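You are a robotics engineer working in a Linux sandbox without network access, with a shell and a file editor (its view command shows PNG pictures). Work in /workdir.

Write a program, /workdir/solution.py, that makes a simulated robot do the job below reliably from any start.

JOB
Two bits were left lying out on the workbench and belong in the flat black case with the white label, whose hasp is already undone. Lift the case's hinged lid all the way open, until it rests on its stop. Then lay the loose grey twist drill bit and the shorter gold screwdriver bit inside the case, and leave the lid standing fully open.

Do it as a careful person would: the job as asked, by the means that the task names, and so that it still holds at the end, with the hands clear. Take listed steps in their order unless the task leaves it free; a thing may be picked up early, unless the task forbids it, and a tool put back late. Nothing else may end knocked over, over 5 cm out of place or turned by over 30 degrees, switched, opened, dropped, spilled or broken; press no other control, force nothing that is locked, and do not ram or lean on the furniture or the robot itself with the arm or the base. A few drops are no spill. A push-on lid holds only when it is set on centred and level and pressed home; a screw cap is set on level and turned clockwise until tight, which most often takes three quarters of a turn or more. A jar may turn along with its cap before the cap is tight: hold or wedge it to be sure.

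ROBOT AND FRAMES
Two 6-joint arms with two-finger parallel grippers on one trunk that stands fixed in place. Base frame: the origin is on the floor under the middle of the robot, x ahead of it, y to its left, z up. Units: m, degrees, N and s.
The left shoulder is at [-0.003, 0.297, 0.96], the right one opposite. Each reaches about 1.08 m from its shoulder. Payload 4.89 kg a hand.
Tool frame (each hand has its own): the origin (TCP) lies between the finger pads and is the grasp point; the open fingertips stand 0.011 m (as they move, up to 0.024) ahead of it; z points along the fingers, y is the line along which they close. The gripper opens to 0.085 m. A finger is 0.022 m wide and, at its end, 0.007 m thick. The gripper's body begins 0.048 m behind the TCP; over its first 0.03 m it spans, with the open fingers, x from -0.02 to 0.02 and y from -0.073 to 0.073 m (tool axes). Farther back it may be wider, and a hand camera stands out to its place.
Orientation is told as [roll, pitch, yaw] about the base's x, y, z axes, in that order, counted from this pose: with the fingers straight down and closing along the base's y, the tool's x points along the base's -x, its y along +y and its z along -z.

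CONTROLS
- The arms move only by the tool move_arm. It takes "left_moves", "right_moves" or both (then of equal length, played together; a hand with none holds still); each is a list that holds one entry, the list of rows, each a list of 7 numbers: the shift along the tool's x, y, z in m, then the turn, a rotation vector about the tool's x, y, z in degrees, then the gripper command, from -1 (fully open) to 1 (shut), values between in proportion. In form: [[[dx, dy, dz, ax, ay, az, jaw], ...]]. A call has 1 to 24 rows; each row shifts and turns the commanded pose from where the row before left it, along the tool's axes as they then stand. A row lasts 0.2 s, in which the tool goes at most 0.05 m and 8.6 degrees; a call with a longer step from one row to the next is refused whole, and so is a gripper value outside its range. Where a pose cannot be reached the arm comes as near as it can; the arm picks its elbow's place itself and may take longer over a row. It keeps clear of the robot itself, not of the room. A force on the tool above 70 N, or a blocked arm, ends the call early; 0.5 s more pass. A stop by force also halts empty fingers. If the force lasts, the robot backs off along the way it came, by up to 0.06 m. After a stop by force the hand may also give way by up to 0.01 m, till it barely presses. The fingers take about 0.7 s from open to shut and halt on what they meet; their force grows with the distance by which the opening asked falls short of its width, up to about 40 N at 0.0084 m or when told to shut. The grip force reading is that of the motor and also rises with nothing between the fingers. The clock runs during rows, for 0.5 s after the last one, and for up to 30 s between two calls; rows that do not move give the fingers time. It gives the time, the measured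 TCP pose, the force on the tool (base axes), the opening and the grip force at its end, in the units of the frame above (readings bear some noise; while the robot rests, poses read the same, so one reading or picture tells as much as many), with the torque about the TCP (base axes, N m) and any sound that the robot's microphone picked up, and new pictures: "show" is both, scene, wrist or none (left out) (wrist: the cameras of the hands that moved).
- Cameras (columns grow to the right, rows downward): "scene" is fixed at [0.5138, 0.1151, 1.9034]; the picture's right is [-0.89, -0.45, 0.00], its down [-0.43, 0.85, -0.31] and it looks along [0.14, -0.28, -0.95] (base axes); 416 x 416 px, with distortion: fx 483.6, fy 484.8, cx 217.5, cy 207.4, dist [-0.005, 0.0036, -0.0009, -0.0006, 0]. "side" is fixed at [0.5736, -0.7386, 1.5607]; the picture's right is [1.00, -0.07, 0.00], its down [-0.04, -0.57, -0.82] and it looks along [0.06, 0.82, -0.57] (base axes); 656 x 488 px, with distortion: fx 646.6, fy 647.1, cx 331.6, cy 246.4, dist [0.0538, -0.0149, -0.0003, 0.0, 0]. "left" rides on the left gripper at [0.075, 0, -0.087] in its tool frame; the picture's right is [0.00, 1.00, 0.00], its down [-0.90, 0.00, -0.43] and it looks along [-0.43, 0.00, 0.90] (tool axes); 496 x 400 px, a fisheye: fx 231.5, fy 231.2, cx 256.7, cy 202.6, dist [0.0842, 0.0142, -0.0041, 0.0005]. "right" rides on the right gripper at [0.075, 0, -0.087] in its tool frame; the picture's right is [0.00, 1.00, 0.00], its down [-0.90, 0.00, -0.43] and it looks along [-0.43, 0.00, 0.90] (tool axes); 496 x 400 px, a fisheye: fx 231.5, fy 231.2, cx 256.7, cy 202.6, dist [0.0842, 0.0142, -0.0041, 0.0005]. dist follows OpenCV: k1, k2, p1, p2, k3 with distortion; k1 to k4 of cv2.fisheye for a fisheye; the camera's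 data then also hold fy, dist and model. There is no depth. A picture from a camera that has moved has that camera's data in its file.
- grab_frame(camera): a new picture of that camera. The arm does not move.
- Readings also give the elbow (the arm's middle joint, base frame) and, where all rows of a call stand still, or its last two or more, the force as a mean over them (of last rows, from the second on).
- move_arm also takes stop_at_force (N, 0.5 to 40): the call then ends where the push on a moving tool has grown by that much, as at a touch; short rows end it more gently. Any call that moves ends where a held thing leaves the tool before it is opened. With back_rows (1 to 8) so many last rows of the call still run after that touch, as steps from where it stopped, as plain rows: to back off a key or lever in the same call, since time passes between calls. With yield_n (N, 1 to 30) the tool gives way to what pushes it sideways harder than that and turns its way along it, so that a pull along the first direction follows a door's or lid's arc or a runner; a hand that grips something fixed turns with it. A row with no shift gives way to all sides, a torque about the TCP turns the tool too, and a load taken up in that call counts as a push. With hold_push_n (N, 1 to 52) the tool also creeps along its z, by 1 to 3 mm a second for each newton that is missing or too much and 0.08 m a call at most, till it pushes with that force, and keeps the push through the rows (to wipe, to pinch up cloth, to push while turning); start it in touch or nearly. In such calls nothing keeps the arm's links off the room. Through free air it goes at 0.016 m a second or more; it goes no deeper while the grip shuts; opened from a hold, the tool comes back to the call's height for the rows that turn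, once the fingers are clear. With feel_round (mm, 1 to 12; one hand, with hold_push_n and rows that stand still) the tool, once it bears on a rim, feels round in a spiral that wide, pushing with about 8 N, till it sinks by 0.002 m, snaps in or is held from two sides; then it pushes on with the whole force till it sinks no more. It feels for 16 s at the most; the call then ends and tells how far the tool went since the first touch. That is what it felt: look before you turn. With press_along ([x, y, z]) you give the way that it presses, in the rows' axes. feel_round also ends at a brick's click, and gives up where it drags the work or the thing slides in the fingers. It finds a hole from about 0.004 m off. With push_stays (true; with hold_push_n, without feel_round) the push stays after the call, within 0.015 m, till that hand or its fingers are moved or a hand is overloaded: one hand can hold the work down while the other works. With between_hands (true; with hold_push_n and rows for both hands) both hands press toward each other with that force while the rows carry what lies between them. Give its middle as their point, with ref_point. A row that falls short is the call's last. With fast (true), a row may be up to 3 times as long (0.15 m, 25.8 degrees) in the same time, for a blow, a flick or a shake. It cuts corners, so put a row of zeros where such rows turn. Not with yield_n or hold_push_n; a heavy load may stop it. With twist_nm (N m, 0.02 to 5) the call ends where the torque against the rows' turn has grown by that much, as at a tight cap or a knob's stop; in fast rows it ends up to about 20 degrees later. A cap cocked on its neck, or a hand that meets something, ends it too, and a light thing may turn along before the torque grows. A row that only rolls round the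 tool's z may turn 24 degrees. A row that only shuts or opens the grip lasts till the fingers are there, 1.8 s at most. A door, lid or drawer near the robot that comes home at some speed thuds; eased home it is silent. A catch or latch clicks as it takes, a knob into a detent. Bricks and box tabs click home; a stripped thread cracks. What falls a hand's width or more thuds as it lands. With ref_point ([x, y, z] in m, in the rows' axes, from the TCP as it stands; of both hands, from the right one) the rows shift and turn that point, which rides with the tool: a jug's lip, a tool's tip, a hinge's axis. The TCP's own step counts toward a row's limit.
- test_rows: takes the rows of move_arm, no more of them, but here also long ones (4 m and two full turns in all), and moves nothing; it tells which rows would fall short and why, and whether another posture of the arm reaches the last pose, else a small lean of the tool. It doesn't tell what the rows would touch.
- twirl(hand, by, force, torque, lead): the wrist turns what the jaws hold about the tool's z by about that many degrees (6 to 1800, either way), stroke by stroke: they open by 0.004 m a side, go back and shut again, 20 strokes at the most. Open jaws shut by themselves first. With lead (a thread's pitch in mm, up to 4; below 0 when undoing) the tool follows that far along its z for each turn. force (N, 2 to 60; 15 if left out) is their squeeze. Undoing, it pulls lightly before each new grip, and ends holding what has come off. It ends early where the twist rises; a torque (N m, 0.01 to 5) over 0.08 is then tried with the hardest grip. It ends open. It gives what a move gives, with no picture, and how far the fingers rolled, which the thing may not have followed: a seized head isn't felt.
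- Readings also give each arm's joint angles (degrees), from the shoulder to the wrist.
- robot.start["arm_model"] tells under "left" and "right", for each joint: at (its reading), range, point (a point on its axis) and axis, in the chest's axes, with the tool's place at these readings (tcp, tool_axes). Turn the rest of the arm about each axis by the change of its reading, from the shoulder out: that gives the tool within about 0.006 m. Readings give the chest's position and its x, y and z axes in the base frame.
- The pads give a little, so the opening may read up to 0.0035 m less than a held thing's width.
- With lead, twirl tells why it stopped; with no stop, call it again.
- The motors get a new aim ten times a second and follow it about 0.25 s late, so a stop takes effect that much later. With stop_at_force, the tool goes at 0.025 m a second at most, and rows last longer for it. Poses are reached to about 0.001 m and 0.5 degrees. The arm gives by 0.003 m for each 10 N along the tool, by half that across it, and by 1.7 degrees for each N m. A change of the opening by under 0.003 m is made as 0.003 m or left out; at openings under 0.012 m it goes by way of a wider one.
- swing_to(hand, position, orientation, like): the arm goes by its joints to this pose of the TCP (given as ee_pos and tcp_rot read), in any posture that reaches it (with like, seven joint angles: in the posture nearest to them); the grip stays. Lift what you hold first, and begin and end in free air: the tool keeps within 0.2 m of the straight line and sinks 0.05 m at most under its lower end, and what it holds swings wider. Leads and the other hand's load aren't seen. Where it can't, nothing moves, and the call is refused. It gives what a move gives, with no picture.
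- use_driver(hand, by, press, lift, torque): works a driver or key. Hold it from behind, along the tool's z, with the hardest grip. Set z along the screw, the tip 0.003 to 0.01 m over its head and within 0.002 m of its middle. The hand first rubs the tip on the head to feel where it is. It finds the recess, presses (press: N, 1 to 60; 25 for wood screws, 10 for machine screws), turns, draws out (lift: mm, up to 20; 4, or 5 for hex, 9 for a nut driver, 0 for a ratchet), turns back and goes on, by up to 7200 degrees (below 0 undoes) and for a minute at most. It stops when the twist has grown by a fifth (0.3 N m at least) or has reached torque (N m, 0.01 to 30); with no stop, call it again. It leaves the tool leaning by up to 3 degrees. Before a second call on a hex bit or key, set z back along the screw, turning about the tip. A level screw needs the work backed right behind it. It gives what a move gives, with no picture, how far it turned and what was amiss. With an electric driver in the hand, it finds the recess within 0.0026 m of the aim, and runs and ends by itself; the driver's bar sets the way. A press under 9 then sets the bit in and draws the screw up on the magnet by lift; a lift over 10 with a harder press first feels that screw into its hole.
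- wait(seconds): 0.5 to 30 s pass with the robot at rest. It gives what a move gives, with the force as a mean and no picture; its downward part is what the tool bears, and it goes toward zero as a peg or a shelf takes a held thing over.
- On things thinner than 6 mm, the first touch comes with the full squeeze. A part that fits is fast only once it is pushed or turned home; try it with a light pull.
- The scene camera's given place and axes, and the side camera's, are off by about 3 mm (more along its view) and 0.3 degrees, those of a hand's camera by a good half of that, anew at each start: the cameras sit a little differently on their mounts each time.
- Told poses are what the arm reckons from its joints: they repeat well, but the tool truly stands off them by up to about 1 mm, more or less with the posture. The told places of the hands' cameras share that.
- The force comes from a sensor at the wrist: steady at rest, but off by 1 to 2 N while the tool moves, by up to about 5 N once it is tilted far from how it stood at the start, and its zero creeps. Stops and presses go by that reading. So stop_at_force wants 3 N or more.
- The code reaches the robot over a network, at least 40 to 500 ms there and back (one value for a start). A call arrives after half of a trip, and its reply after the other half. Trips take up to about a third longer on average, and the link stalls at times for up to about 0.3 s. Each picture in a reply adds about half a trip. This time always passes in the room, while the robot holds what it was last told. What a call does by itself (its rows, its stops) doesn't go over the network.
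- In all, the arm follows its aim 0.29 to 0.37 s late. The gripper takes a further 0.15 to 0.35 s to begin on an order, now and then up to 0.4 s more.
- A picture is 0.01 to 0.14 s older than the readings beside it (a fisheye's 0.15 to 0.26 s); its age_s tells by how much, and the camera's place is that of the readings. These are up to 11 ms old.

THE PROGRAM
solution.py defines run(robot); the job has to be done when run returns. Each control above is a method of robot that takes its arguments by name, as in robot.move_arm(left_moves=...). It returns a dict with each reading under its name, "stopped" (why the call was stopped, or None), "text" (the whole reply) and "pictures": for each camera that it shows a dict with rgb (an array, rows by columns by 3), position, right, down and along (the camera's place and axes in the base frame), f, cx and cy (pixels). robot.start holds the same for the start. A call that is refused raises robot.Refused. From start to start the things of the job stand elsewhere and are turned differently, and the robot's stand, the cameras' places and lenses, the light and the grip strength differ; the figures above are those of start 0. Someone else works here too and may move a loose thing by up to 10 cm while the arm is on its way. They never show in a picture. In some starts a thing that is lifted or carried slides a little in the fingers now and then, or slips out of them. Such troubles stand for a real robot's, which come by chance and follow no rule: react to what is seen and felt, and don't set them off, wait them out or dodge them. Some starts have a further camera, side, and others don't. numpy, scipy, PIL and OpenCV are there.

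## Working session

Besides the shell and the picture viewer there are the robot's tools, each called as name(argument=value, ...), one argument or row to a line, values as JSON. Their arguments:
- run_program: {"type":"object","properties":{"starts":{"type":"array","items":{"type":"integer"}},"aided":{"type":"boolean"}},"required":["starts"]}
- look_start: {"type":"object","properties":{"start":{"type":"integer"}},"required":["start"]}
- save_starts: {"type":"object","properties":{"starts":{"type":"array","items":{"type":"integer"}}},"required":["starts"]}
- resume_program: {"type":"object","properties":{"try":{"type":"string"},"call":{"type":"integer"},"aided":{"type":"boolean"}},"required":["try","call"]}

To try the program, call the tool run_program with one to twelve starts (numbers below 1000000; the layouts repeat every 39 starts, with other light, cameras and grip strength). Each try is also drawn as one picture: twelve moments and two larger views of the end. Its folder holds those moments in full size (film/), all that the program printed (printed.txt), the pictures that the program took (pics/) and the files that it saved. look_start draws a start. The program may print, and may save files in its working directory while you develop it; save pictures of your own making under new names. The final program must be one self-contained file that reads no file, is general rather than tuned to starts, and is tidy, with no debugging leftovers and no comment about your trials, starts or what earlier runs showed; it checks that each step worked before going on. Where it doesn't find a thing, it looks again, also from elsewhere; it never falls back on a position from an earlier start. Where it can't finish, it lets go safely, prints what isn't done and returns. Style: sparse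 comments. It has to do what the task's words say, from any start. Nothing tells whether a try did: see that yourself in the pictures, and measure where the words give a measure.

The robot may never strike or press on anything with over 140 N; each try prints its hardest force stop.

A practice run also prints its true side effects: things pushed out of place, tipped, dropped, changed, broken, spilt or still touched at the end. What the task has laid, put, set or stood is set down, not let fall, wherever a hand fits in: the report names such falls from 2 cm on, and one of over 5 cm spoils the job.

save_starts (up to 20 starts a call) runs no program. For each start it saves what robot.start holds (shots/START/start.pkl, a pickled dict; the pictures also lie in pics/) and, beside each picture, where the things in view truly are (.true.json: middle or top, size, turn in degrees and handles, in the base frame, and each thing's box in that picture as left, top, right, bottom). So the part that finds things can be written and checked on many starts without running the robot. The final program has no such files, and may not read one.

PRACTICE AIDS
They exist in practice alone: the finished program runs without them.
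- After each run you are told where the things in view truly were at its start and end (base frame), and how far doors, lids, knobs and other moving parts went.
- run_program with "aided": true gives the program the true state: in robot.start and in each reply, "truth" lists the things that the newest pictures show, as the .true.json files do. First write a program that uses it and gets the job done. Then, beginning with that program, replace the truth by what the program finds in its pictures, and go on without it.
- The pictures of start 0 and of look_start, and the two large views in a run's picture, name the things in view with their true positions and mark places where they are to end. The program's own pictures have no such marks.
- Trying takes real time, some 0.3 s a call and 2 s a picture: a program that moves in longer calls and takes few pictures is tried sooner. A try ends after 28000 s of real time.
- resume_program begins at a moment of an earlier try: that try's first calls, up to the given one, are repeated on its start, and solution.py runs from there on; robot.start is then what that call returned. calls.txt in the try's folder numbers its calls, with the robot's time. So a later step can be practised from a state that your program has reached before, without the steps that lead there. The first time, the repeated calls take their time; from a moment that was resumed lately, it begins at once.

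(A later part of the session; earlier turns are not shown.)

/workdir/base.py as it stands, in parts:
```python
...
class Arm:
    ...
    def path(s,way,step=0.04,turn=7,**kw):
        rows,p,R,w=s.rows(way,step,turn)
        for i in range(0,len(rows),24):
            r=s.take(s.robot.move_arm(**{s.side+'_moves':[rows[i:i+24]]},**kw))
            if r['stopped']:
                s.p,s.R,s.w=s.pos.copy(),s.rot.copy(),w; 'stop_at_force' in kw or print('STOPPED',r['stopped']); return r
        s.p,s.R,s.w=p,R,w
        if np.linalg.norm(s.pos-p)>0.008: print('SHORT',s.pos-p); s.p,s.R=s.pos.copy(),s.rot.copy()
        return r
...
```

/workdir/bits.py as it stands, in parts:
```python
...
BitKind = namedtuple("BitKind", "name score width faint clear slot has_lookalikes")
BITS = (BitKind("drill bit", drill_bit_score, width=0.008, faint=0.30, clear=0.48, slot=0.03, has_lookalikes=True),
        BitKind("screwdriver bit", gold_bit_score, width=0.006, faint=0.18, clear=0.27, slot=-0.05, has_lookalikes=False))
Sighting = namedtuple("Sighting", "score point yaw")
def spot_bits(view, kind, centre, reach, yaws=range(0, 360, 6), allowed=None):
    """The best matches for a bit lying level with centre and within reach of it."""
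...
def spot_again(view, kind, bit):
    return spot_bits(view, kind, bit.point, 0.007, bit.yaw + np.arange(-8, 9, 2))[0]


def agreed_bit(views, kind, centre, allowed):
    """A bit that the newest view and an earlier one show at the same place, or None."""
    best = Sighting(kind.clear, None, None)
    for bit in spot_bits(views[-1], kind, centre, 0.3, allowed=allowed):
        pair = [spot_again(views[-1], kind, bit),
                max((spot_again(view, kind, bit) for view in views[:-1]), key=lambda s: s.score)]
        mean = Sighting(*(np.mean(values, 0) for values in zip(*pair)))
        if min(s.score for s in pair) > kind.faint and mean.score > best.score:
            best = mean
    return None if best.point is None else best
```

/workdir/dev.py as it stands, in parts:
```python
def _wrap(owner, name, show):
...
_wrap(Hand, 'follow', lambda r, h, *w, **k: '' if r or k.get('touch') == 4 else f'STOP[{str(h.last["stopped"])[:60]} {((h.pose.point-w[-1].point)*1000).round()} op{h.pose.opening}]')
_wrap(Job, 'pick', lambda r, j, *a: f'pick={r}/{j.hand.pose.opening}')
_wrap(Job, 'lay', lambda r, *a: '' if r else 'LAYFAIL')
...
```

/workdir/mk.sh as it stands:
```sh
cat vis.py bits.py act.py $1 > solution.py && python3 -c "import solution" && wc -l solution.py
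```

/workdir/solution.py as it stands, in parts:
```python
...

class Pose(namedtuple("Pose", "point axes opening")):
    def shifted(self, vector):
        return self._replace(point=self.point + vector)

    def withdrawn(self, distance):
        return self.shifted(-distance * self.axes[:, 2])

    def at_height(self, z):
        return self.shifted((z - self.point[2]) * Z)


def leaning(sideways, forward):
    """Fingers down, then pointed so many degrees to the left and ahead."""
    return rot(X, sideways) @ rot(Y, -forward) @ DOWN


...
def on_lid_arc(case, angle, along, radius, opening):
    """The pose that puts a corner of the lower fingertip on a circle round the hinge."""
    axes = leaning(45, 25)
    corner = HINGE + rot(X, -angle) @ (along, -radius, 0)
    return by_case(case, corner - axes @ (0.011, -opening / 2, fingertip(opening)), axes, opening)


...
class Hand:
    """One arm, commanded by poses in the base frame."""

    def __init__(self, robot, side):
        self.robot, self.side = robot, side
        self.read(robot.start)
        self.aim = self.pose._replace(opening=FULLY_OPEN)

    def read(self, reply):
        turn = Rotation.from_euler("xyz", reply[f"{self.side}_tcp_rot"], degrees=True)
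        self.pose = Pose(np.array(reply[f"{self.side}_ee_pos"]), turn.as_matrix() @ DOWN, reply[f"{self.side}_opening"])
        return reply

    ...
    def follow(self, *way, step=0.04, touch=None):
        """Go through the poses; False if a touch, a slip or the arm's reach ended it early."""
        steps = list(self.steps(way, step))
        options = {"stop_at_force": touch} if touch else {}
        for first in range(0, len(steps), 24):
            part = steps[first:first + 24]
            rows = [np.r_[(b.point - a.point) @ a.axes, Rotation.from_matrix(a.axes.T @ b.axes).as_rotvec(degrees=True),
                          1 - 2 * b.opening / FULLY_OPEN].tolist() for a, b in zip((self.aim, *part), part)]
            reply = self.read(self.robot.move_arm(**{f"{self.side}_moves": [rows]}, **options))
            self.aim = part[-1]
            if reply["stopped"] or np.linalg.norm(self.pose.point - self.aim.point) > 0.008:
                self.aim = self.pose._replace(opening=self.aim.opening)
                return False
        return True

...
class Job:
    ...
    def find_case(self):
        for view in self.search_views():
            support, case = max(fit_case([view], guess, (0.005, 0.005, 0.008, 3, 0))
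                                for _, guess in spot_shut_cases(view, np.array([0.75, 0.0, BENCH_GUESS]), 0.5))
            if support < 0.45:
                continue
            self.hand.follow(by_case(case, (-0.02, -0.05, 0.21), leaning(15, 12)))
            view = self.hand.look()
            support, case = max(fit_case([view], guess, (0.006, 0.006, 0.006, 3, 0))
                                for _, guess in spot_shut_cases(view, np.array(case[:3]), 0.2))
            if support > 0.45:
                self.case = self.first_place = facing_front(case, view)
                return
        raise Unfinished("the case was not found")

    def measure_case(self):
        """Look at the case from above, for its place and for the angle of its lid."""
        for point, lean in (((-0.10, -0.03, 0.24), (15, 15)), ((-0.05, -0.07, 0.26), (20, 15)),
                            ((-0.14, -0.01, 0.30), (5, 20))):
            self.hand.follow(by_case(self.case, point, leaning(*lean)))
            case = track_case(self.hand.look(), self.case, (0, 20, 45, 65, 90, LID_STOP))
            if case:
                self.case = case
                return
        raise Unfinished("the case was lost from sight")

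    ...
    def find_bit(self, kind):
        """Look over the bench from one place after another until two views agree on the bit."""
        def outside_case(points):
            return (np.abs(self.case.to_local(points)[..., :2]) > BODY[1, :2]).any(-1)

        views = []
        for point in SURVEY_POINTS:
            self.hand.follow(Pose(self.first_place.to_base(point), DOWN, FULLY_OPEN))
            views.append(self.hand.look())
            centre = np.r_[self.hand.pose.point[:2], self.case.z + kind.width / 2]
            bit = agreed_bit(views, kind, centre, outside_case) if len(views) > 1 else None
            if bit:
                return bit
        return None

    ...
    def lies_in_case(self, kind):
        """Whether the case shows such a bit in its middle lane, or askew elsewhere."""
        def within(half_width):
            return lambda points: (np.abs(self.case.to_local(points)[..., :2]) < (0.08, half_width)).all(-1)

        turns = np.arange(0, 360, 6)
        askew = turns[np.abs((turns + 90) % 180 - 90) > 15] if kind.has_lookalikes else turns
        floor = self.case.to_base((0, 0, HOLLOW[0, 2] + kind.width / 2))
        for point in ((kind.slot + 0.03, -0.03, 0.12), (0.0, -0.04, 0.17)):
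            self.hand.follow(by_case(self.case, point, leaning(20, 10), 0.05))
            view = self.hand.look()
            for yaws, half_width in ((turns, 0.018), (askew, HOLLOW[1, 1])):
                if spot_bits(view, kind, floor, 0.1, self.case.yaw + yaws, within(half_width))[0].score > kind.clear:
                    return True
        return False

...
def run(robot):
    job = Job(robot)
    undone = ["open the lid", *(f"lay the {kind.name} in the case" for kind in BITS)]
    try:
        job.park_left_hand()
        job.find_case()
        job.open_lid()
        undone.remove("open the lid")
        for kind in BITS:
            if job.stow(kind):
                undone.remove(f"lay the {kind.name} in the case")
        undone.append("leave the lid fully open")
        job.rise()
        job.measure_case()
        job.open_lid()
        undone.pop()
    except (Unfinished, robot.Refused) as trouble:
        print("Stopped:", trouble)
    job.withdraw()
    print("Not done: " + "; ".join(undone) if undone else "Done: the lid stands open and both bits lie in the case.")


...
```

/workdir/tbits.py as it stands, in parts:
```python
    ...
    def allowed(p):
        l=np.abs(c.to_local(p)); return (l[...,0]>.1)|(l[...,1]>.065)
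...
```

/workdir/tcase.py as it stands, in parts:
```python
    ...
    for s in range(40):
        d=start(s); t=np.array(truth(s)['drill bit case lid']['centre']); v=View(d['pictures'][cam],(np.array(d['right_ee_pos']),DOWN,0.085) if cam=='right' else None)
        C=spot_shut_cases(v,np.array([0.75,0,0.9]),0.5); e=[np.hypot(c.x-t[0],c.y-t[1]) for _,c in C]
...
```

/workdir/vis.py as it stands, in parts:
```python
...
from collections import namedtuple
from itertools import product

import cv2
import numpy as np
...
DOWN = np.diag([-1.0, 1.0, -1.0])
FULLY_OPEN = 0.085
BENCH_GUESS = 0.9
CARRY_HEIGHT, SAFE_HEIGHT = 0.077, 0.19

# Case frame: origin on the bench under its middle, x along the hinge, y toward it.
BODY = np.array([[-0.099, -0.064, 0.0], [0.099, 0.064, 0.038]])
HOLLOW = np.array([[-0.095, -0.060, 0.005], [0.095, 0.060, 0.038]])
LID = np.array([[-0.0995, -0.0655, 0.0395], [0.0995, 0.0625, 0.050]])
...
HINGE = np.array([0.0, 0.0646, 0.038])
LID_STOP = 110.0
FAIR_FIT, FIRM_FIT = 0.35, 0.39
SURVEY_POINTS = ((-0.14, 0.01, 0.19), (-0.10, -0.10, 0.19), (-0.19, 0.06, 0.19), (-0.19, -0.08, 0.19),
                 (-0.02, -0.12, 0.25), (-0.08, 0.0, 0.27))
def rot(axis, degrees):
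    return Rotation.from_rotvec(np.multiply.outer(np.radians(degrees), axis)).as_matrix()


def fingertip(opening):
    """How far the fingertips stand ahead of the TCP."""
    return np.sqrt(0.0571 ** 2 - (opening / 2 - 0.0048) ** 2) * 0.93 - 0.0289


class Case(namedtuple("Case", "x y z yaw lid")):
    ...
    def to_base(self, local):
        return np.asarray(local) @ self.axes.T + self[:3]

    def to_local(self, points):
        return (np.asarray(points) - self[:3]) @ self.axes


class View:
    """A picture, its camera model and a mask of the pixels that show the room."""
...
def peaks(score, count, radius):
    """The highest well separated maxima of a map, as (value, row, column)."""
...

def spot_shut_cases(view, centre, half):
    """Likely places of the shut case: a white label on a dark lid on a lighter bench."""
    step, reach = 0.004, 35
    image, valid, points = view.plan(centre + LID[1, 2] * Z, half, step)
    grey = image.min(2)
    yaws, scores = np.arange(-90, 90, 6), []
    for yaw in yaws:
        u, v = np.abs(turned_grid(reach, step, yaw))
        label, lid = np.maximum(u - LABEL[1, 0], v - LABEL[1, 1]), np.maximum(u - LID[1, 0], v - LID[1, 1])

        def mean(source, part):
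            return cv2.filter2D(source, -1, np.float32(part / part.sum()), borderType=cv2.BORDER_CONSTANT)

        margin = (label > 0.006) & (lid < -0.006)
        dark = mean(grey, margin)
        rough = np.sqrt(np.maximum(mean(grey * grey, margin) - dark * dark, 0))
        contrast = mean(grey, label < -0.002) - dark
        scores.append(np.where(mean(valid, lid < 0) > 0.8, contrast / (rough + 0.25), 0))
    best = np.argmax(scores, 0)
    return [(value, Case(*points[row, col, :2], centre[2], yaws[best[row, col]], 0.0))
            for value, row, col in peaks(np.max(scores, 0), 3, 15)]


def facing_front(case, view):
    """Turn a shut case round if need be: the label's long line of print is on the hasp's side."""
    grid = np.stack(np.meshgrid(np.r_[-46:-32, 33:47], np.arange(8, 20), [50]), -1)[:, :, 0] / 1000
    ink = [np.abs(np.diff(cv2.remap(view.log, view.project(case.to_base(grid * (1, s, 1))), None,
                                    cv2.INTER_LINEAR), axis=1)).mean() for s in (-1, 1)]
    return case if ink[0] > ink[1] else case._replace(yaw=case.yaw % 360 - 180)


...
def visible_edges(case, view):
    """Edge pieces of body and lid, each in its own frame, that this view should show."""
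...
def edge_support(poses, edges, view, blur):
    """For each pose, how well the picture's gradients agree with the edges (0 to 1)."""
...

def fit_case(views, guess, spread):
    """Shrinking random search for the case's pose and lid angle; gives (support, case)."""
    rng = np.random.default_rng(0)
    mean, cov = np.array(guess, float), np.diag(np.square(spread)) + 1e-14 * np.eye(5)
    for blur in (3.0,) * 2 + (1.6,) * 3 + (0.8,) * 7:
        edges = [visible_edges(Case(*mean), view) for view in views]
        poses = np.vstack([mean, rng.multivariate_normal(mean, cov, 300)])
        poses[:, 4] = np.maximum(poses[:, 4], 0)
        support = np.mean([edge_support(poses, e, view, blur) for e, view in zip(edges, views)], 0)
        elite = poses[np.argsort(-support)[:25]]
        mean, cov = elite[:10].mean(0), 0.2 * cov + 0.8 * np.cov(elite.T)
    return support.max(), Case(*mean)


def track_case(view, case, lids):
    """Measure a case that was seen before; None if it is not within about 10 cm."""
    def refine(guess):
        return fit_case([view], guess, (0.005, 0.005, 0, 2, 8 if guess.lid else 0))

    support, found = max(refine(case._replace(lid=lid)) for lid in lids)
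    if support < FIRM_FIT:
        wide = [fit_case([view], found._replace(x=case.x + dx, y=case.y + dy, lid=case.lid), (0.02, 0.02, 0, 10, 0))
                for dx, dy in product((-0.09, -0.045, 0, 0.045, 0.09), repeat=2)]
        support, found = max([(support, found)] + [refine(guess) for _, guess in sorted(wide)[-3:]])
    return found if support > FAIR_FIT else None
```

View /workdir/v/a.jpg

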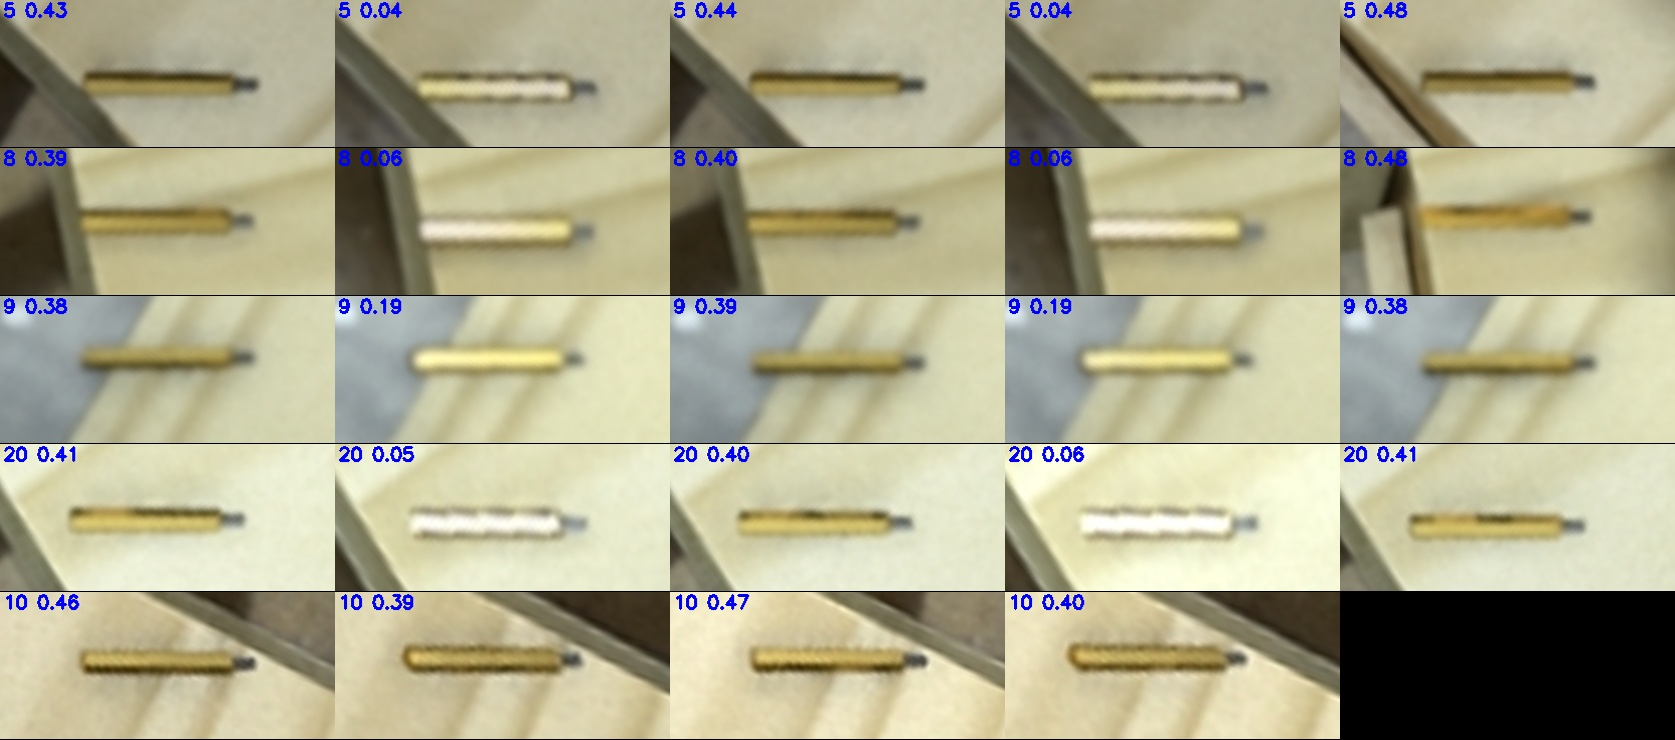

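```bash
cd /workdir && python3 - <<'E'
s=open('bits.py').read()
a=s.index('def agreed_bit')
s=s[:a]+'''def agreed_bit(views, kind, centre, allowed):
    """A bit that the newest view and an earlier one show at the same place, or None."""
    found = []
    for bit in spot_bits(views[-1], kind, centre, 0.3, allowed=allowed):
        pair = (spot_again(views[-1], kind, bit),
                max((spot_again(view, kind, bit) for view in views[:-1]), key=attrgetter("score")))
        bit = Sighting(*(np.mean(values, 0) for values in zip(*pair)))
        ends = bit.point + np.outer((-0.025, 0.025), rot(Z, bit.yaw)[:, 0])
        if bit.score > kind.clear and min(s.score for s in pair) > kind.faint and allowed(ends).all():
            found.append(bit)
    return max(found, key=attrgetter("score"), default=None)
'''
s=s.replace("clear=0.48","clear=0.50").replace("clear=0.27","clear=0.26")
open('bits.py','w').write(s)
s=open('vis.py').read()
s=s.replace("from itertools import product\n","from itertools import product\nfrom operator import attrgetter\n")
s=s.replace("CARRY_HEIGHT, SAFE_HEIGHT = 0.077, 0.19","CARRY_HEIGHT, SAFE_HEIGHT = 0.052, 0.165")
s=s.replace("(-0.19, 0.06, 0.19)","(-0.19, 0.04, 0.19)")
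s=s.replace("FULLY_OPEN = 0.085\n","""FULLY_OPEN = 0.085
SHOULDER = np.array([-0.003, -0.297, 0.96])
# Balls (x, y, z, radius) in the tool frame: fingers, knuckles, camera, wrist.
HAND_BULK = np.array([[0, 0.016, 0.01, 0.009], [0, -0.016, 0.01, 0.009], [0, 0.03, -0.03, 0.016],
                      [0, -0.03, -0.03, 0.016], [0, 0.045, -0.063, 0.021], [0, -0.045, -0.063, 0.021],
                      [0.075, 0, -0.097, 0.028], [0, 0, -0.12, 0.048], [0, 0, -0.18, 0.05]])
""")
open('vis.py','w').write(s)
E
cat > act.py <<'E'


class Unfinished(Exception):
    pass


class Pose(namedtuple("Pose", "point axes opening")):
    @property
    def tip_height(self):
        """The height of the fingertips' lowest corner."""
        return self.point[2] - np.abs(self.axes[2]) @ (0.011, self.opening / 2 + 0.007, fingertip(self.opening))

    @property
    def bulk(self):
        return self.point + HAND_BULK[:, :3] @ self.axes.T

    def shifted(self, vector):
        return self._replace(point=self.point + vector)

    def withdrawn(self, distance):
        return self.shifted(-distance * self.axes[:, 2])

    def tips_at(self, height):
        return self.shifted((height - self.tip_height) * Z)

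    def raised_to(self, height):
        """Up, and drawn in toward the shoulder so that it stays within reach."""
        inward = (SHOULDER - self.point) * (1, 1, 0)
        return self.shifted(max(height - self.tip_height, 0) * (Z + 0.6 * inward / np.linalg.norm(inward)))


def leaning(sideways, forward):
    """Fingers down, then pointed so many degrees to the left and ahead."""
    return rot(X, sideways) @ rot(Y, -forward) @ DOWN


def by_case(case, point, axes, opening=FULLY_OPEN):
    return Pose(case.to_base(point), case.axes @ axes, opening)


def on_lid_arc(case, angle, along, radius, opening):
    """The pose that puts a corner of the lower fingertip on a circle round the hinge."""
    axes = leaning(45, 25)
    corner = HINGE + rot(X, -angle) @ (along, -radius, 0)
    return by_case(case, corner - axes @ (0.011, -opening / 2, fingertip(opening)), axes, opening)


def has_moved(before, after):
    return np.hypot(after.x - before.x, after.y - before.y) > 0.008 or abs(after.yaw - before.yaw) > 4


def crowding(case, poses):
    """By how much the hand comes nearer than 12 mm to the case or its lid."""
    centres = case.to_local([pose.bulk for pose in poses])
    gaps = [np.linalg.norm(points - np.clip(points, *box), axis=-1) - HAND_BULK[:, 3]
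            for points, box in ((centres, BODY), (HINGE + (centres - HINGE) @ rot(X, -case.lid), LID))]
    return max(0.012 - np.min(gaps), 0)


def grasps(case, bit, opening):
    """Ways to take a bit, as (pose, forward lean): plain, roomy and near the case's side first."""
    options = []
    for half_turn, skew, forward, sideways in product((0, 180), SKEWS, FORWARDS, SIDEWAYS):
        axes = rot(Z, bit.yaw + half_turn + skew) @ leaning(sideways, forward)
        pose = Pose(bit.point - fingertip(opening) * axes[:, 2], axes, opening).tips_at(case.z)
        sprawl = max(np.max(np.abs(pose.bulk[:, 1] - case.y) + HAND_BULK[:, 3]) - 0.25, 0)
        camera_outward = axes[:2, 0] @ (pose.point - SHOULDER)[:2]
        cost = (abs(skew) / 20 + forward / 15 + abs(sideways) / 4 + camera_outward + 150 * sprawl
                + 250 * crowding(case, [pose.shifted(z * Z) for z in np.linspace(0, CARRY_HEIGHT, 4)]))
        if forward == 0 or camera_outward < 0.1:
            options.append((cost, pose, forward))
    return [option[1:] for option in sorted(options, key=lambda option: option[0])]


SKEWS, FORWARDS, SIDEWAYS = (0, -25, 25), (0, 12, 24), (0, -8, 8)


class Hand:
    """One arm, commanded by poses in the base frame."""

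    def __init__(self, robot, side):
        self.robot, self.side = robot, side
        self.read(robot.start)
        self.aim = self.pose._replace(opening=FULLY_OPEN)

    def read(self, reply):
        turn = Rotation.from_euler("xyz", reply[f"{self.side}_tcp_rot"], degrees=True)
        self.pose = Pose(np.array(reply[f"{self.side}_ee_pos"]), turn.as_matrix() @ DOWN, reply[f"{self.side}_opening"])
        return reply

    def steps(self, way, step):
        for a, b in zip((self.aim, *way), way):
            shift, turn = b.point - a.point, Rotation.from_matrix(a.axes.T @ b.axes).as_rotvec()
            count = int(max(np.linalg.norm(shift) / step, np.degrees(np.linalg.norm(turn)) / 7) + 0.999) or 1
            for share in np.arange(1, count + 1) / count:
                yield Pose(a.point + share * shift, a.axes @ Rotation.from_rotvec(share * turn).as_matrix(), b.opening)

    def moves(self, poses):
        rows = [np.r_[(b.point - a.point) @ a.axes, Rotation.from_matrix(a.axes.T @ b.axes).as_rotvec(degrees=True),
                      1 - 2 * b.opening / FULLY_OPEN].tolist() for a, b in zip((self.aim, *poses), poses)]
        return {f"{self.side}_moves": [rows]}

    def can_reach(self, *way):
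        return f"{self.side} hand would fall short" not in self.robot.test_rows(**self.moves(way))

    def follow(self, *way, step=0.04, touch=None):
        """Go through the poses; False if a touch, a slip or the arm's reach ended it early."""
        steps = list(self.steps(way, step))
        options = {"stop_at_force": touch} if touch else {}
        for first in range(0, len(steps), 24):
            part = steps[first:first + 24]
            reply = self.read(self.robot.move_arm(**self.moves(part), **options))
            self.aim = part[-1]
            if reply["stopped"] or np.linalg.norm(self.pose.point - self.aim.point) > 0.008:
                self.aim = self.pose._replace(opening=self.aim.opening)
                return False
        return True

    def set_opening(self, opening):
        self.follow(self.aim._replace(opening=opening))

    def lower_onto(self, level):
        """Feel down toward a level; gives how far over it the fingertips stopped."""
        if self.follow(self.aim.tips_at(level + 0.012), step=0.003, touch=6):
            for _ in range(2):
                self.follow(self.aim.tips_at(level - 0.008), step=0.001, touch=4)
                if self.pose.tip_height < level + 0.005:
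                    break
        gap = self.pose.tip_height - level
        self.follow(self.aim._replace(point=self.pose.point + 0.001 * Z))
        return gap

    def holds(self, kind):
        return self.aim.opening == 0 and abs(self.pose.opening - kind.width) < 0.0035

    def look(self):
        return View(self.robot.grab_frame(camera=self.side)["pictures"][self.side], self.pose)


class Job:
    def __init__(self, robot):
        self.robot = robot
        self.hand = Hand(robot, "right")
        self.rest = self.hand.aim
        self.case = self.first_place = self.grasp = None
        self.grasp_lean = 0

    def park_left_hand(self):
        Hand(self.robot, "left").follow(Pose(np.array([0.33, 0.27, 1.32]), DOWN, FULLY_OPEN))

    def search_views(self):
        for name in ("side", "scene"):
            if name in self.robot.start["pictures"]:
                yield View(self.robot.start["pictures"][name])
        for point, forward in (((0.50, -0.15, 1.28), 30), ((0.58, -0.02, 1.28), 20), ((0.55, -0.35, 1.30), 30)):
            self.hand.follow(Pose(np.array(point), leaning(0, forward), FULLY_OPEN))
            yield self.hand.look()

    def find_case(self):
        for view in self.search_views():
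            case = find_shut_case(view, np.array([0.75, 0.0, BENCH_GUESS]), 0.5)
            if case:
                self.hand.follow(by_case(case, (-0.02, -0.05, 0.21), leaning(15, 12)))
                view = self.hand.look()
                case = find_shut_case(view, np.array(case[:3]), 0.2)
            if case:
                self.case = self.first_place = facing_front(case, view)
                return
        raise Unfinished("the case was not found")

    def measure_case(self):
        """Look at the case from above, for its place and for the angle of its lid."""
        for point, lean in (((-0.10, -0.03, 0.24), (15, 15)), ((-0.05, -0.07, 0.26), (20, 15)),
                            ((-0.14, -0.01, 0.30), (5, 20))):
            self.hand.follow(by_case(self.case, point, leaning(*lean)))
            case = track_case(self.hand.look(), self.case, (0, 20, 45, 65, 90, LID_STOP))
            if case:
                self.case = case
                return
        raise Unfinished("the case was lost from sight")

    def lift_lid_by_tab(self):
        """Slip a fingertip under the lid's tab and swing the lid well over half way up."""
        def under_tab(angle):
            return on_lid_arc(self.case, angle, 0.044, 0.136 + 0.003 * max(angle, 0) / 65, 0.06)

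        start = under_tab(self.case.lid - 6)
        if self.hand.follow(start.withdrawn(0.05).shifted(0.04 * Z), start.withdrawn(0.04)):
            seen = track_case(self.hand.look(), self.case, (self.case.lid,))
            if seen and not has_moved(self.case, seen):
                self.hand.follow(start, touch=6)
                if np.linalg.norm(self.hand.pose.point - start.point) < 0.008:
                    self.hand.follow(*map(under_tab, np.linspace(self.case.lid - 3, 65, 18)), under_tab(60))
        self.hand.follow(self.hand.aim.withdrawn(0.06))

    def push_lid_to_stop(self):
        """Push on the lid's inner face to a little past where its stop holds it."""
        def inside(angle):
            return on_lid_arc(self.case, angle, 0.0, 0.118, FULLY_OPEN)

        start = min(self.case.lid, 95) - 7
        if self.hand.follow(inside(start).withdrawn(0.08), inside(start), step=0.025):
            self.hand.follow(*map(inside, np.r_[np.arange(start + 4, LID_STOP - 6, 4), LID_STOP + np.arange(-5, 4, 1.4)]))
            self.hand.follow(inside(LID_STOP - 5), step=0.004)
        self.hand.follow(self.hand.aim.withdrawn(0.08))

    def open_lid(self):
        for _ in range(8):
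            if self.case.lid > LID_STOP - 5:
                return
            if self.case.lid < 50:
                self.lift_lid_by_tab()
            else:
                self.push_lid_to_stop()
            self.measure_case()
        raise Unfinished("the lid would not go to its stop")

    def check_lid(self):
        self.rise()
        self.measure_case()
        self.open_lid()

    def rise(self):
        clear = self.hand.aim.tips_at(max(self.hand.aim.tip_height, self.case.z + CARRY_HEIGHT))
        self.hand.follow(clear, clear.raised_to(self.case.z + SAFE_HEIGHT), step=0.03)

    def find_bit(self, kind):
        """Look over the bench from one place after another until two views agree on the bit."""
        def outside_case(points):
            return (np.abs(self.case.to_local(points)[..., :2]) > BODY[1, :2]).any(-1)

        views = []
        for point in SURVEY_POINTS:
            self.hand.follow(Pose(self.first_place.to_base(point), DOWN, FULLY_OPEN))
            views.append(self.hand.look())
            centre = np.r_[self.hand.pose.point[:2], self.case.z + kind.width / 2]
            bit = agreed_bit(views, kind, centre, outside_case) if len(views) > 1 else None
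            if bit:
                return bit
        return None

    def pick(self, kind, bit, misses):
        """Take a bit by its middle and lift it; after misses at one spot, try other grasps."""
        hand, bench = self.hand, self.case.z
        opening = 0.028 if misses < 2 else 0.02
        choices = (choice for choice in grasps(self.case, bit, opening)
                   if hand.can_reach(choice[0].tips_at(bench + CARRY_HEIGHT).raised_to(bench + SAFE_HEIGHT),
                                     choice[0].tips_at(bench + CARRY_HEIGHT), choice[0]))
        choices = list(islice(choices, max(misses - 1, 1)))
        if not choices:
            return False
        self.grasp, self.grasp_lean = choices[-1]
        hover = self.grasp.tips_at(bench + CARRY_HEIGHT)
        if not (hand.follow(hover.raised_to(bench + SAFE_HEIGHT)) and hand.follow(hover, touch=8)):
            return False
        if not misses and spot_again(hand.look(), kind, bit).score < kind.faint:
            return False
        if hand.lower_onto(bench) > 0.009:
            return False
        if abs(self.grasp.axes[2, 1]) > 0.05:
            hand.follow(hand.aim.shifted(-0.002 * Z)._replace(opening=0))
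        hand.set_opening(0)
        if hand.holds(kind):
            hand.follow(hand.aim.tips_at(bench + CARRY_HEIGHT), step=0.012)
        if not hand.holds(kind):
            hand.set_opening(opening)
        return hand.holds(kind)

    def carry_to(self, end):
        """Go level to a pose, straight if the lid allows it, else round the case's near end."""
        start = self.hand.aim
        ways = [[end]]
        for back in (0, 0.03, 0.06):
            corner = start.shifted(-back * self.case.axes[:, 0])
            ways.append([corner, end.shifted(((corner.point - end.point) @ self.case.axes[:, 0]) * self.case.axes[:, 0]), end])
        self.hand.follow(*min(ways, key=lambda way: round(crowding(self.case, self.hand.steps(way, 0.01)), 3)), step=0.03)

    def lay(self, kind):
        """Carry the bit low and set it down along the middle of the case."""
        hand = self.hand
        for slot in kind.slot + np.array([0, -0.008, 0.008, -0.016]):
            axes = leaning(12, self.grasp_lean)
            over = by_case(self.case, slot * X - fingertip(0) * axes[:, 2], axes, 0).tips_at(self.case.z + CARRY_HEIGHT)
            self.carry_to(over)
            if not hand.holds(kind):
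                return False
            seen = track_case(hand.look(), self.case, (LID_STOP,))
            if seen and has_moved(self.case, seen):
                self.case = seen._replace(lid=self.case.lid)
                continue
            down = hand.lower_onto(self.case.z + HOLLOW[0, 2]) < 0.013 or not hand.holds(kind)
            if down:
                hand.set_opening(0.02)
            hand.follow(over._replace(opening=hand.aim.opening), step=0.015)
            if down:
                return True
        self.put_back()
        return False

    def put_back(self):
        self.rise_to_carry = None
        self.carry_to(self.grasp._replace(opening=0).tips_at(self.case.z + CARRY_HEIGHT))
        self.hand.lower_onto(self.case.z)
        self.hand.set_opening(0.02)

    def lies_in_case(self, kind):
        """Whether the case shows such a bit in its middle lane, or askew elsewhere."""
        def within(half_width):
            return lambda points: (np.abs(self.case.to_local(points)[..., :2]) < (0.08, half_width)).all(-1)

        turns = np.arange(0, 360, 6)
        askew = turns[np.abs((turns + 90) % 180 - 90) > 15] if kind.has_lookalikes else turns
        floor = self.case.to_base((0, 0, HOLLOW[0, 2] + kind.width / 2))
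        for point in ((kind.slot + 0.03, -0.03, 0.12), (0.0, -0.04, 0.17)):
            self.hand.follow(by_case(self.case, point, leaning(20, 10), 0.05))
            view = self.hand.look()
            for yaws, half_width in ((turns, 0.018), (askew, HOLLOW[1, 1])):
                if spot_bits(view, kind, floor, 0.1, self.case.yaw + yaws, within(half_width))[0].score > kind.clear:
                    return True
        return False

    def stow(self, kind):
        tried = []
        self.rise()
        for _ in range(8):
            bit = self.find_bit(kind)
            if bit is None:
                return self.lies_in_case(kind)
            misses = sum(np.linalg.norm(bit.point - point) < 0.006 for point in tried)
            tried.append(bit.point)
            if self.pick(kind, bit, misses) and self.lay(kind) and self.lies_in_case(kind):
                return True
            self.check_lid()
        return False

    def withdraw(self):
        if self.hand.aim.opening == 0 and self.hand.pose.opening > 0.003:
            self.put_back()
        if self.case:
            self.rise()
        self.hand.follow(self.hand.aim.raised_to(self.rest.tip_height), self.rest)


def run(robot):
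    job = Job(robot)
    undone = ["open the lid", *(f"lay the {kind.name} in the case" for kind in BITS)]
    try:
        job.park_left_hand()
        job.find_case()
        job.open_lid()
        undone.remove("open the lid")
        for kind in BITS:
            if job.stow(kind):
                undone.remove(f"lay the {kind.name} in the case")
        undone.append("leave the lid fully open")
        job.check_lid()
        undone.pop()
    except (Unfinished, robot.Refused) as trouble:
        print("Stopped:", trouble)
    job.withdraw()
    print("Not done: " + "; ".join(undone) if undone else "Done: the lid stands open and both bits lie in the case.")
E
python3 - <<'E'
s=open('/workdir/vis.py').read()
s=s.replace("from itertools import product","from itertools import islice, product")
s=s.replace("def track_case(view, case, lids):",'''def find_shut_case(view, centre, half):
    support, case = max(fit_case(view, guess, (0.006, 0.006, 0.007, 3, 0)) for guess in spot_labels(view, centre, half))
    return case if support > 0.45 else None


def track_case(view, case, lids):''')
s=s.replace("def spot_shut_cases","def spot_labels")
s=s.replace("""    return [(value, Case(*points[row, col, :2], centre[2], yaws[best[row, col]], 0.0))
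            for value, row, col in peaks(np.max(scores, 0), 3, 15)]""","""    return [Case(*points[row, col, :2], centre[2], yaws[best[row, col]], 0.0)
            for _, row, col in peaks(np.max(scores, 0), 3, 15)]""")
s=s.replace("def fit_case(views,","def fit_case(view,").replace("fit_case([view]","fit_case(view")
s=s.replace("        edges = [visible_edges(Case(*mean), view) for view in views]\n","")
s=s.replace("        support = np.mean([edge_support(poses, e, view, blur) for e, view in zip(edges, views)], 0)","        support = edge_support(poses, visible_edges(Case(*mean), view), view, blur)")
s=s.replace("lid=case.lid), (0.02, 0.02, 0, 10, 0))","), (0.02, 0.02, 0, 10, 0))").replace("""        wide = [fit_case(view, found._replace(x=case.x + dx, y=case.y + dy, ), (0.02, 0.02, 0, 10, 0))
                for dx, dy in product((-0.09, -0.045, 0, 0.045, 0.09), repeat=2)]""","""        wide = [fit_case(view, case._replace(x=case.x + dx, y=case.y + dy), (0.02, 0.02, 0, 10, 0))
                for dx, dy in product((-0.09, -0.045, 0, 0.045, 0.09), repeat=2)]""")
s=s.replace("[refine(guess) for _, guess in sorted(wide)[-3:]])","[refine(guess._replace(lid=lid)) for _, guess in sorted(wide)[-2:] for lid in lids])")
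open('/workdir/vis.py','w').write(s)
s=open('/workdir/dev.py').read()
s=s.replace("f'pick={r}/{j.hand.pose.opening}'","f'pick={r}/{j.hand.pose.opening}' + (f'/lean{j.grasp_lean},{np.degrees(j.grasp.axes[2,1]):.0f}' if j.grasp_lean or abs(j.grasp.axes[2,1]) > .01 else '')")
s+="_wrap(Hand, 'can_reach', lambda r, *a: '' if r else 'x')\n"
open('/workdir/dev.py','w').write(s)
E
(cat dev.py; echo "SKEWS, FORWARDS, SIDEWAYS = (-25, 25), (24,), (0,)") > d2.py; sh mk.sh d2.py
```

```text
712 solution.py
```

run_program(
  starts=[14,15,23],
)

```text
start 14: the program crashed; ended at 61 s after 32 calls; force stops 0; side effects: drill bit is still touched; picture: runs/012_start14/film.png
truly, at the start (base frame, m): drill bit case lid middle [0.755, 0.004, 0.945], turned to 0.2 degrees (shut 0.0, open 110.0); drill bit middle [0.572, -0.085, 0.904], turned -165.0 degrees; drill bit case top [0.755, 0.005, 0.905], turned -22.0 degrees; driver bit middle [0.586, 0.095, 0.902], turned -166.0 degrees; long treated stud middle [0.604, 0.325, 1.101], turned -1.0 degrees; insulating tape roll middle [0.625, -0.155, 0.909], turned 0.0 degrees; exterior wood glue bottle middle [0.722, -0.305, 1.01], turned -50.0 degrees; drill bit case hasp middle [0.723, -0.074, 0.946], turned to 80.0 degrees (shut 0.0, open 80.0); maple offcut middle [0.705, -0.21, 0.906], turned -30.0 degrees
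truly, at the end (base frame, m): drill bit case lid middle [0.791, 0.092, 0.999], turned to 110.0 degrees (shut 0.0, open 110.0); drill bit middle [0.781, -0.007, 0.954], turned 158.0 degrees; drill bit case top [0.755, 0.006, 0.905], turned -23.0 degrees; driver bit middle [0.586, 0.095, 0.902], turned -166.0 degrees; drill bit case middle [0.755, 0.006, 0.919], turned -23.0 degrees; drill bit middle [0.785, -0.039, 0.909], turned -23.0 degrees; drill bit middle [0.808, 0.016, 0.909], turned -23.0 degrees; drill bit middle [0.702, -0.005, 0.909], turned -23.0 degrees; drill bit middle [0.725, 0.051, 0.909], turned -23.0 degrees; drill bit case hasp middle [0.802, 0.119, 1.077], turned to 80.0 degrees (shut 0.0, open 80.0); denim rag middle [0.838, -0.144, 0.916], its own corners [[0.854, -0.238, 0.911], [0.904, -0.084, 0.904], [0.803, -0.072, 0.932], [0.759, -0.168, 0.914]], 43% lying open; pine offcut middle [0.71, 0.155, 0.916], turned -20.0 degrees; insulating tape roll middle [0.625, -0.155, 0.909], turned 0.0 degrees; maple offcut middle [0.705, -0.21, 0.906], turned -30.0 degrees; steel hinge leaf middle [0.929, 0.168, 0.904], turned to 0.0 degrees (shut 0.0, open 175.0); steel hinge middle [0.936, 0.183, 0.906], turned -25.0 degrees
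truly, parts that move: drill bit case lid turns from 0 (shut) to 110 (open) degrees: 0.2 at the start, 0.2 to 110 on the way, 110 at the end; drill bit case hasp turns from 0 (shut) to 80 (open) degrees: 80 at the start, 80 to 80 on the way, 80 at the end; steel hinge leaf turns from 0 (shut) to 175 (open) degrees: 0 at the start, 0 to 0 on the way, 0 at the end
case(0.753,0.005,0.897,-21,0) lid62 lid109 (0.58,0.569,-0.088,196) h0.50 gap3 pick=True/0.0079/lean24,0 Traceback (most recent call last):
  File "<frozen runpy>", line 203, in _run_module_as_main
  File "<frozen runpy>", line 88, in _run_code
  File "solution.py", line 674, in run
    if job.stow(kind):
       ~~~~~~~~^^^^^^
  File "solution.py", line 652, in stow
    if self.pick(kind, bit, misses) and self.lay(kind) and self.lies_in_case(kind):
                                        ~~~~~~~~^^^^^^
  File "solution.py", line 689, in g
    r = f(*a, **k)
  File "solution.py", line 608, in lay
    seen = track_case(hand.look(), self.case, (LID_STOP,))
  File "solution.py", line 689, in g
    r = f(*a, **k)
  File "solution.py", line 243, in track_case
    wide = [fit_case(view, case._replace(x=case.x + dx, y=case.y + dy), (0.02, 0.02, 0, 10, 0))
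            ~~~~~~~~^^^^^^^^^^^^^^^^^^^^^^^^^^^^^^^^^^^^^^^^^^^^^^^^^^^^^^^^^^^^^^^^^^^^^^^^^^^
  File "solution.py", line 225, in fit_case
    support = edge_support(poses, visible_edges(Case(*mean), view), view, blur)
  File "solution.py", line 209, in edge_support
    slope = cv2.remap(view.slopes(blur), middle, None, cv2.INTER_LINEAR)
cv2.error: OpenCV(4.12.0) /io/opencv/modules/imgproc/src/imgwarp.cpp:1703: error: (-215:Assertion failed) !_map1.empty() in function 'remap'

start 15: the program ran to its end; ended at 159 s after 83 calls; force stops 0; side effects: none; picture: runs/012_start15/film.png
truly, at the start (base frame, m): drill bit case lid middle [0.805, 0.004, 0.945], turned to 0.2 degrees (shut 0.0, open 110.0); drill bit middle [0.606, -0.058, 0.904], turned 114.0 degrees; drill bit case top [0.805, 0.005, 0.905], turned -22.0 degrees; driver bit middle [0.66, 0.061, 0.903], turned 90.0 degrees; long treated stud middle [0.654, 0.325, 1.101], turned -1.0 degrees; insulating tape roll middle [0.675, -0.155, 0.909], turned 0.0 degrees; exterior wood glue bottle middle [0.772, -0.305, 1.01], turned -50.0 degrees; drill bit case hasp middle [0.773, -0.074, 0.946], turned to 80.0 degrees (shut 0.0, open 80.0); maple offcut middle [0.755, -0.21, 0.906], turned -30.0 degrees; spray gun cup middle [0.773, 0.252, 0.952], turned -30.0 degrees; pine offcut middle [0.76, 0.155, 0.916], turned -20.0 degrees
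truly, at the end (base frame, m): drill bit case lid middle [0.842, 0.092, 0.999], turned to 110.0 degrees (shut 0.0, open 110.0); drill bit middle [0.831, -0.006, 0.909], turned 157.0 degrees; drill bit case top [0.805, 0.006, 0.905], turned -23.0 degrees; driver bit middle [0.763, 0.023, 0.908], turned -23.0 degrees; insulating tape roll middle [0.675, -0.155, 0.909], turned 0.0 degrees; long treated stud middle [0.654, 0.325, 1.101], turned -1.0 degrees; exterior wood glue bottle middle [0.772, -0.305, 1.01], turned -50.0 degrees; maple offcut middle [0.755, -0.21, 0.906], turned -30.0 degrees
truly, parts that move: drill bit case lid turns from 0 (shut) to 110 (open) degrees: 0.2 at the start, 0.2 to 110 on the way, 110 at the end; drill bit case hasp turns from 0 (shut) to 80 (open) degrees: 80 at the start, 80 to 80 on the way, 80 at the end; steel hinge leaf turns from 0 (shut) to 175 (open) degrees: 0 at the start, 0 to 0 on the way, 0 at the end
case(0.806,0.004,0.900,-22,0) lid63 lid110 (0.60,0.609,-0.059,115) h0.59 gap-0 pick=True/0.0081/lean24,0 gap0 in=True (0.37,0.660,0.055,90) h0.65 gap0 pick=False/0.0279/lean24,0 lid111 (0.55,0.611,-0.011,92) h0.69 gap0 pick=True/0.0063/lean24,0 gap-1 in=True lid110 Done: the lid stands open and both bits lie in the case.

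start 23: the program ran to its end; ended at 172 s after 93 calls; force stops 0; side effects: none; picture: runs/012_start23/film.png
truly, at the start (base frame, m): drill bit case lid middle [0.805, 0.054, 0.945], turned to 0.2 degrees (shut 0.0, open 110.0); drill bit middle [0.6, -0.031, 0.904], turned 55.0 degrees; drill bit case top [0.805, 0.055, 0.905], turned -22.0 degrees; driver bit middle [0.655, 0.174, 0.902], turned -102.0 degrees; long treated stud middle [0.654, 0.375, 1.101], turned -1.0 degrees; insulating tape roll middle [0.675, -0.105, 0.909], turned 0.0 degrees; spray gun cup middle [0.773, 0.302, 0.952], turned -30.0 degrees; exterior wood glue bottle middle [0.772, -0.255, 1.01], turned -50.0 degrees; pine offcut middle [0.76, 0.205, 0.916], turned -20.0 degrees; maple offcut middle [0.755, -0.16, 0.906], turned -30.0 degrees; drill bit case hasp middle [0.773, -0.024, 0.946], turned to 80.0 degrees (shut 0.0, open 80.0)
truly, at the end (base frame, m): drill bit case lid middle [0.841, 0.141, 0.999], turned to 110.0 degrees (shut 0.0, open 110.0); drill bit middle [0.829, 0.043, 0.909], turned -23.0 degrees; drill bit case top [0.805, 0.055, 0.905], turned -22.0 degrees; driver bit middle [0.753, 0.075, 0.908], turned 157.0 degrees; insulating tape roll middle [0.675, -0.105, 0.909], turned 0.0 degrees; long treated stud middle [0.654, 0.375, 1.101], turned -1.0 degrees; exterior wood glue bottle middle [0.772, -0.255, 1.01], turned -50.0 degrees; maple offcut middle [0.755, -0.16, 0.906], turned -30.0 degrees
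truly, parts that move: drill bit case lid turns from 0 (shut) to 110 (open) degrees: 0.2 at the start, 0.2 to 110 on the way, 110 at the end; drill bit case hasp turns from 0 (shut) to 80 (open) degrees: 80 at the start, 80 to 80 on the way, 80 at the end; steel hinge leaf turns from 0 (shut) to 175 (open) degrees: 0 at the start, 0 to 0 on the way, 0 at the end
case(0.805,0.056,0.905,-22,0) lid63 lid112 (0.74,0.599,-0.032,56) h0.23 pick=False/0.0277/lean24,0 lid108 (0.75,0.599,-0.032,56) gap-5 pick=False/0.0281/lean24,0 lid110 (0.75,0.620,-0.085,57) h0.35 gap-5 pick=True/0.0079/lean24,0 gap-5 in=True (0.54,0.655,0.176,78) h0.55 gap-6 pick=True/0.0065/lean24,0 gap-6 in=True lid111 Done: the lid stands open and both bits lie in the case.
```

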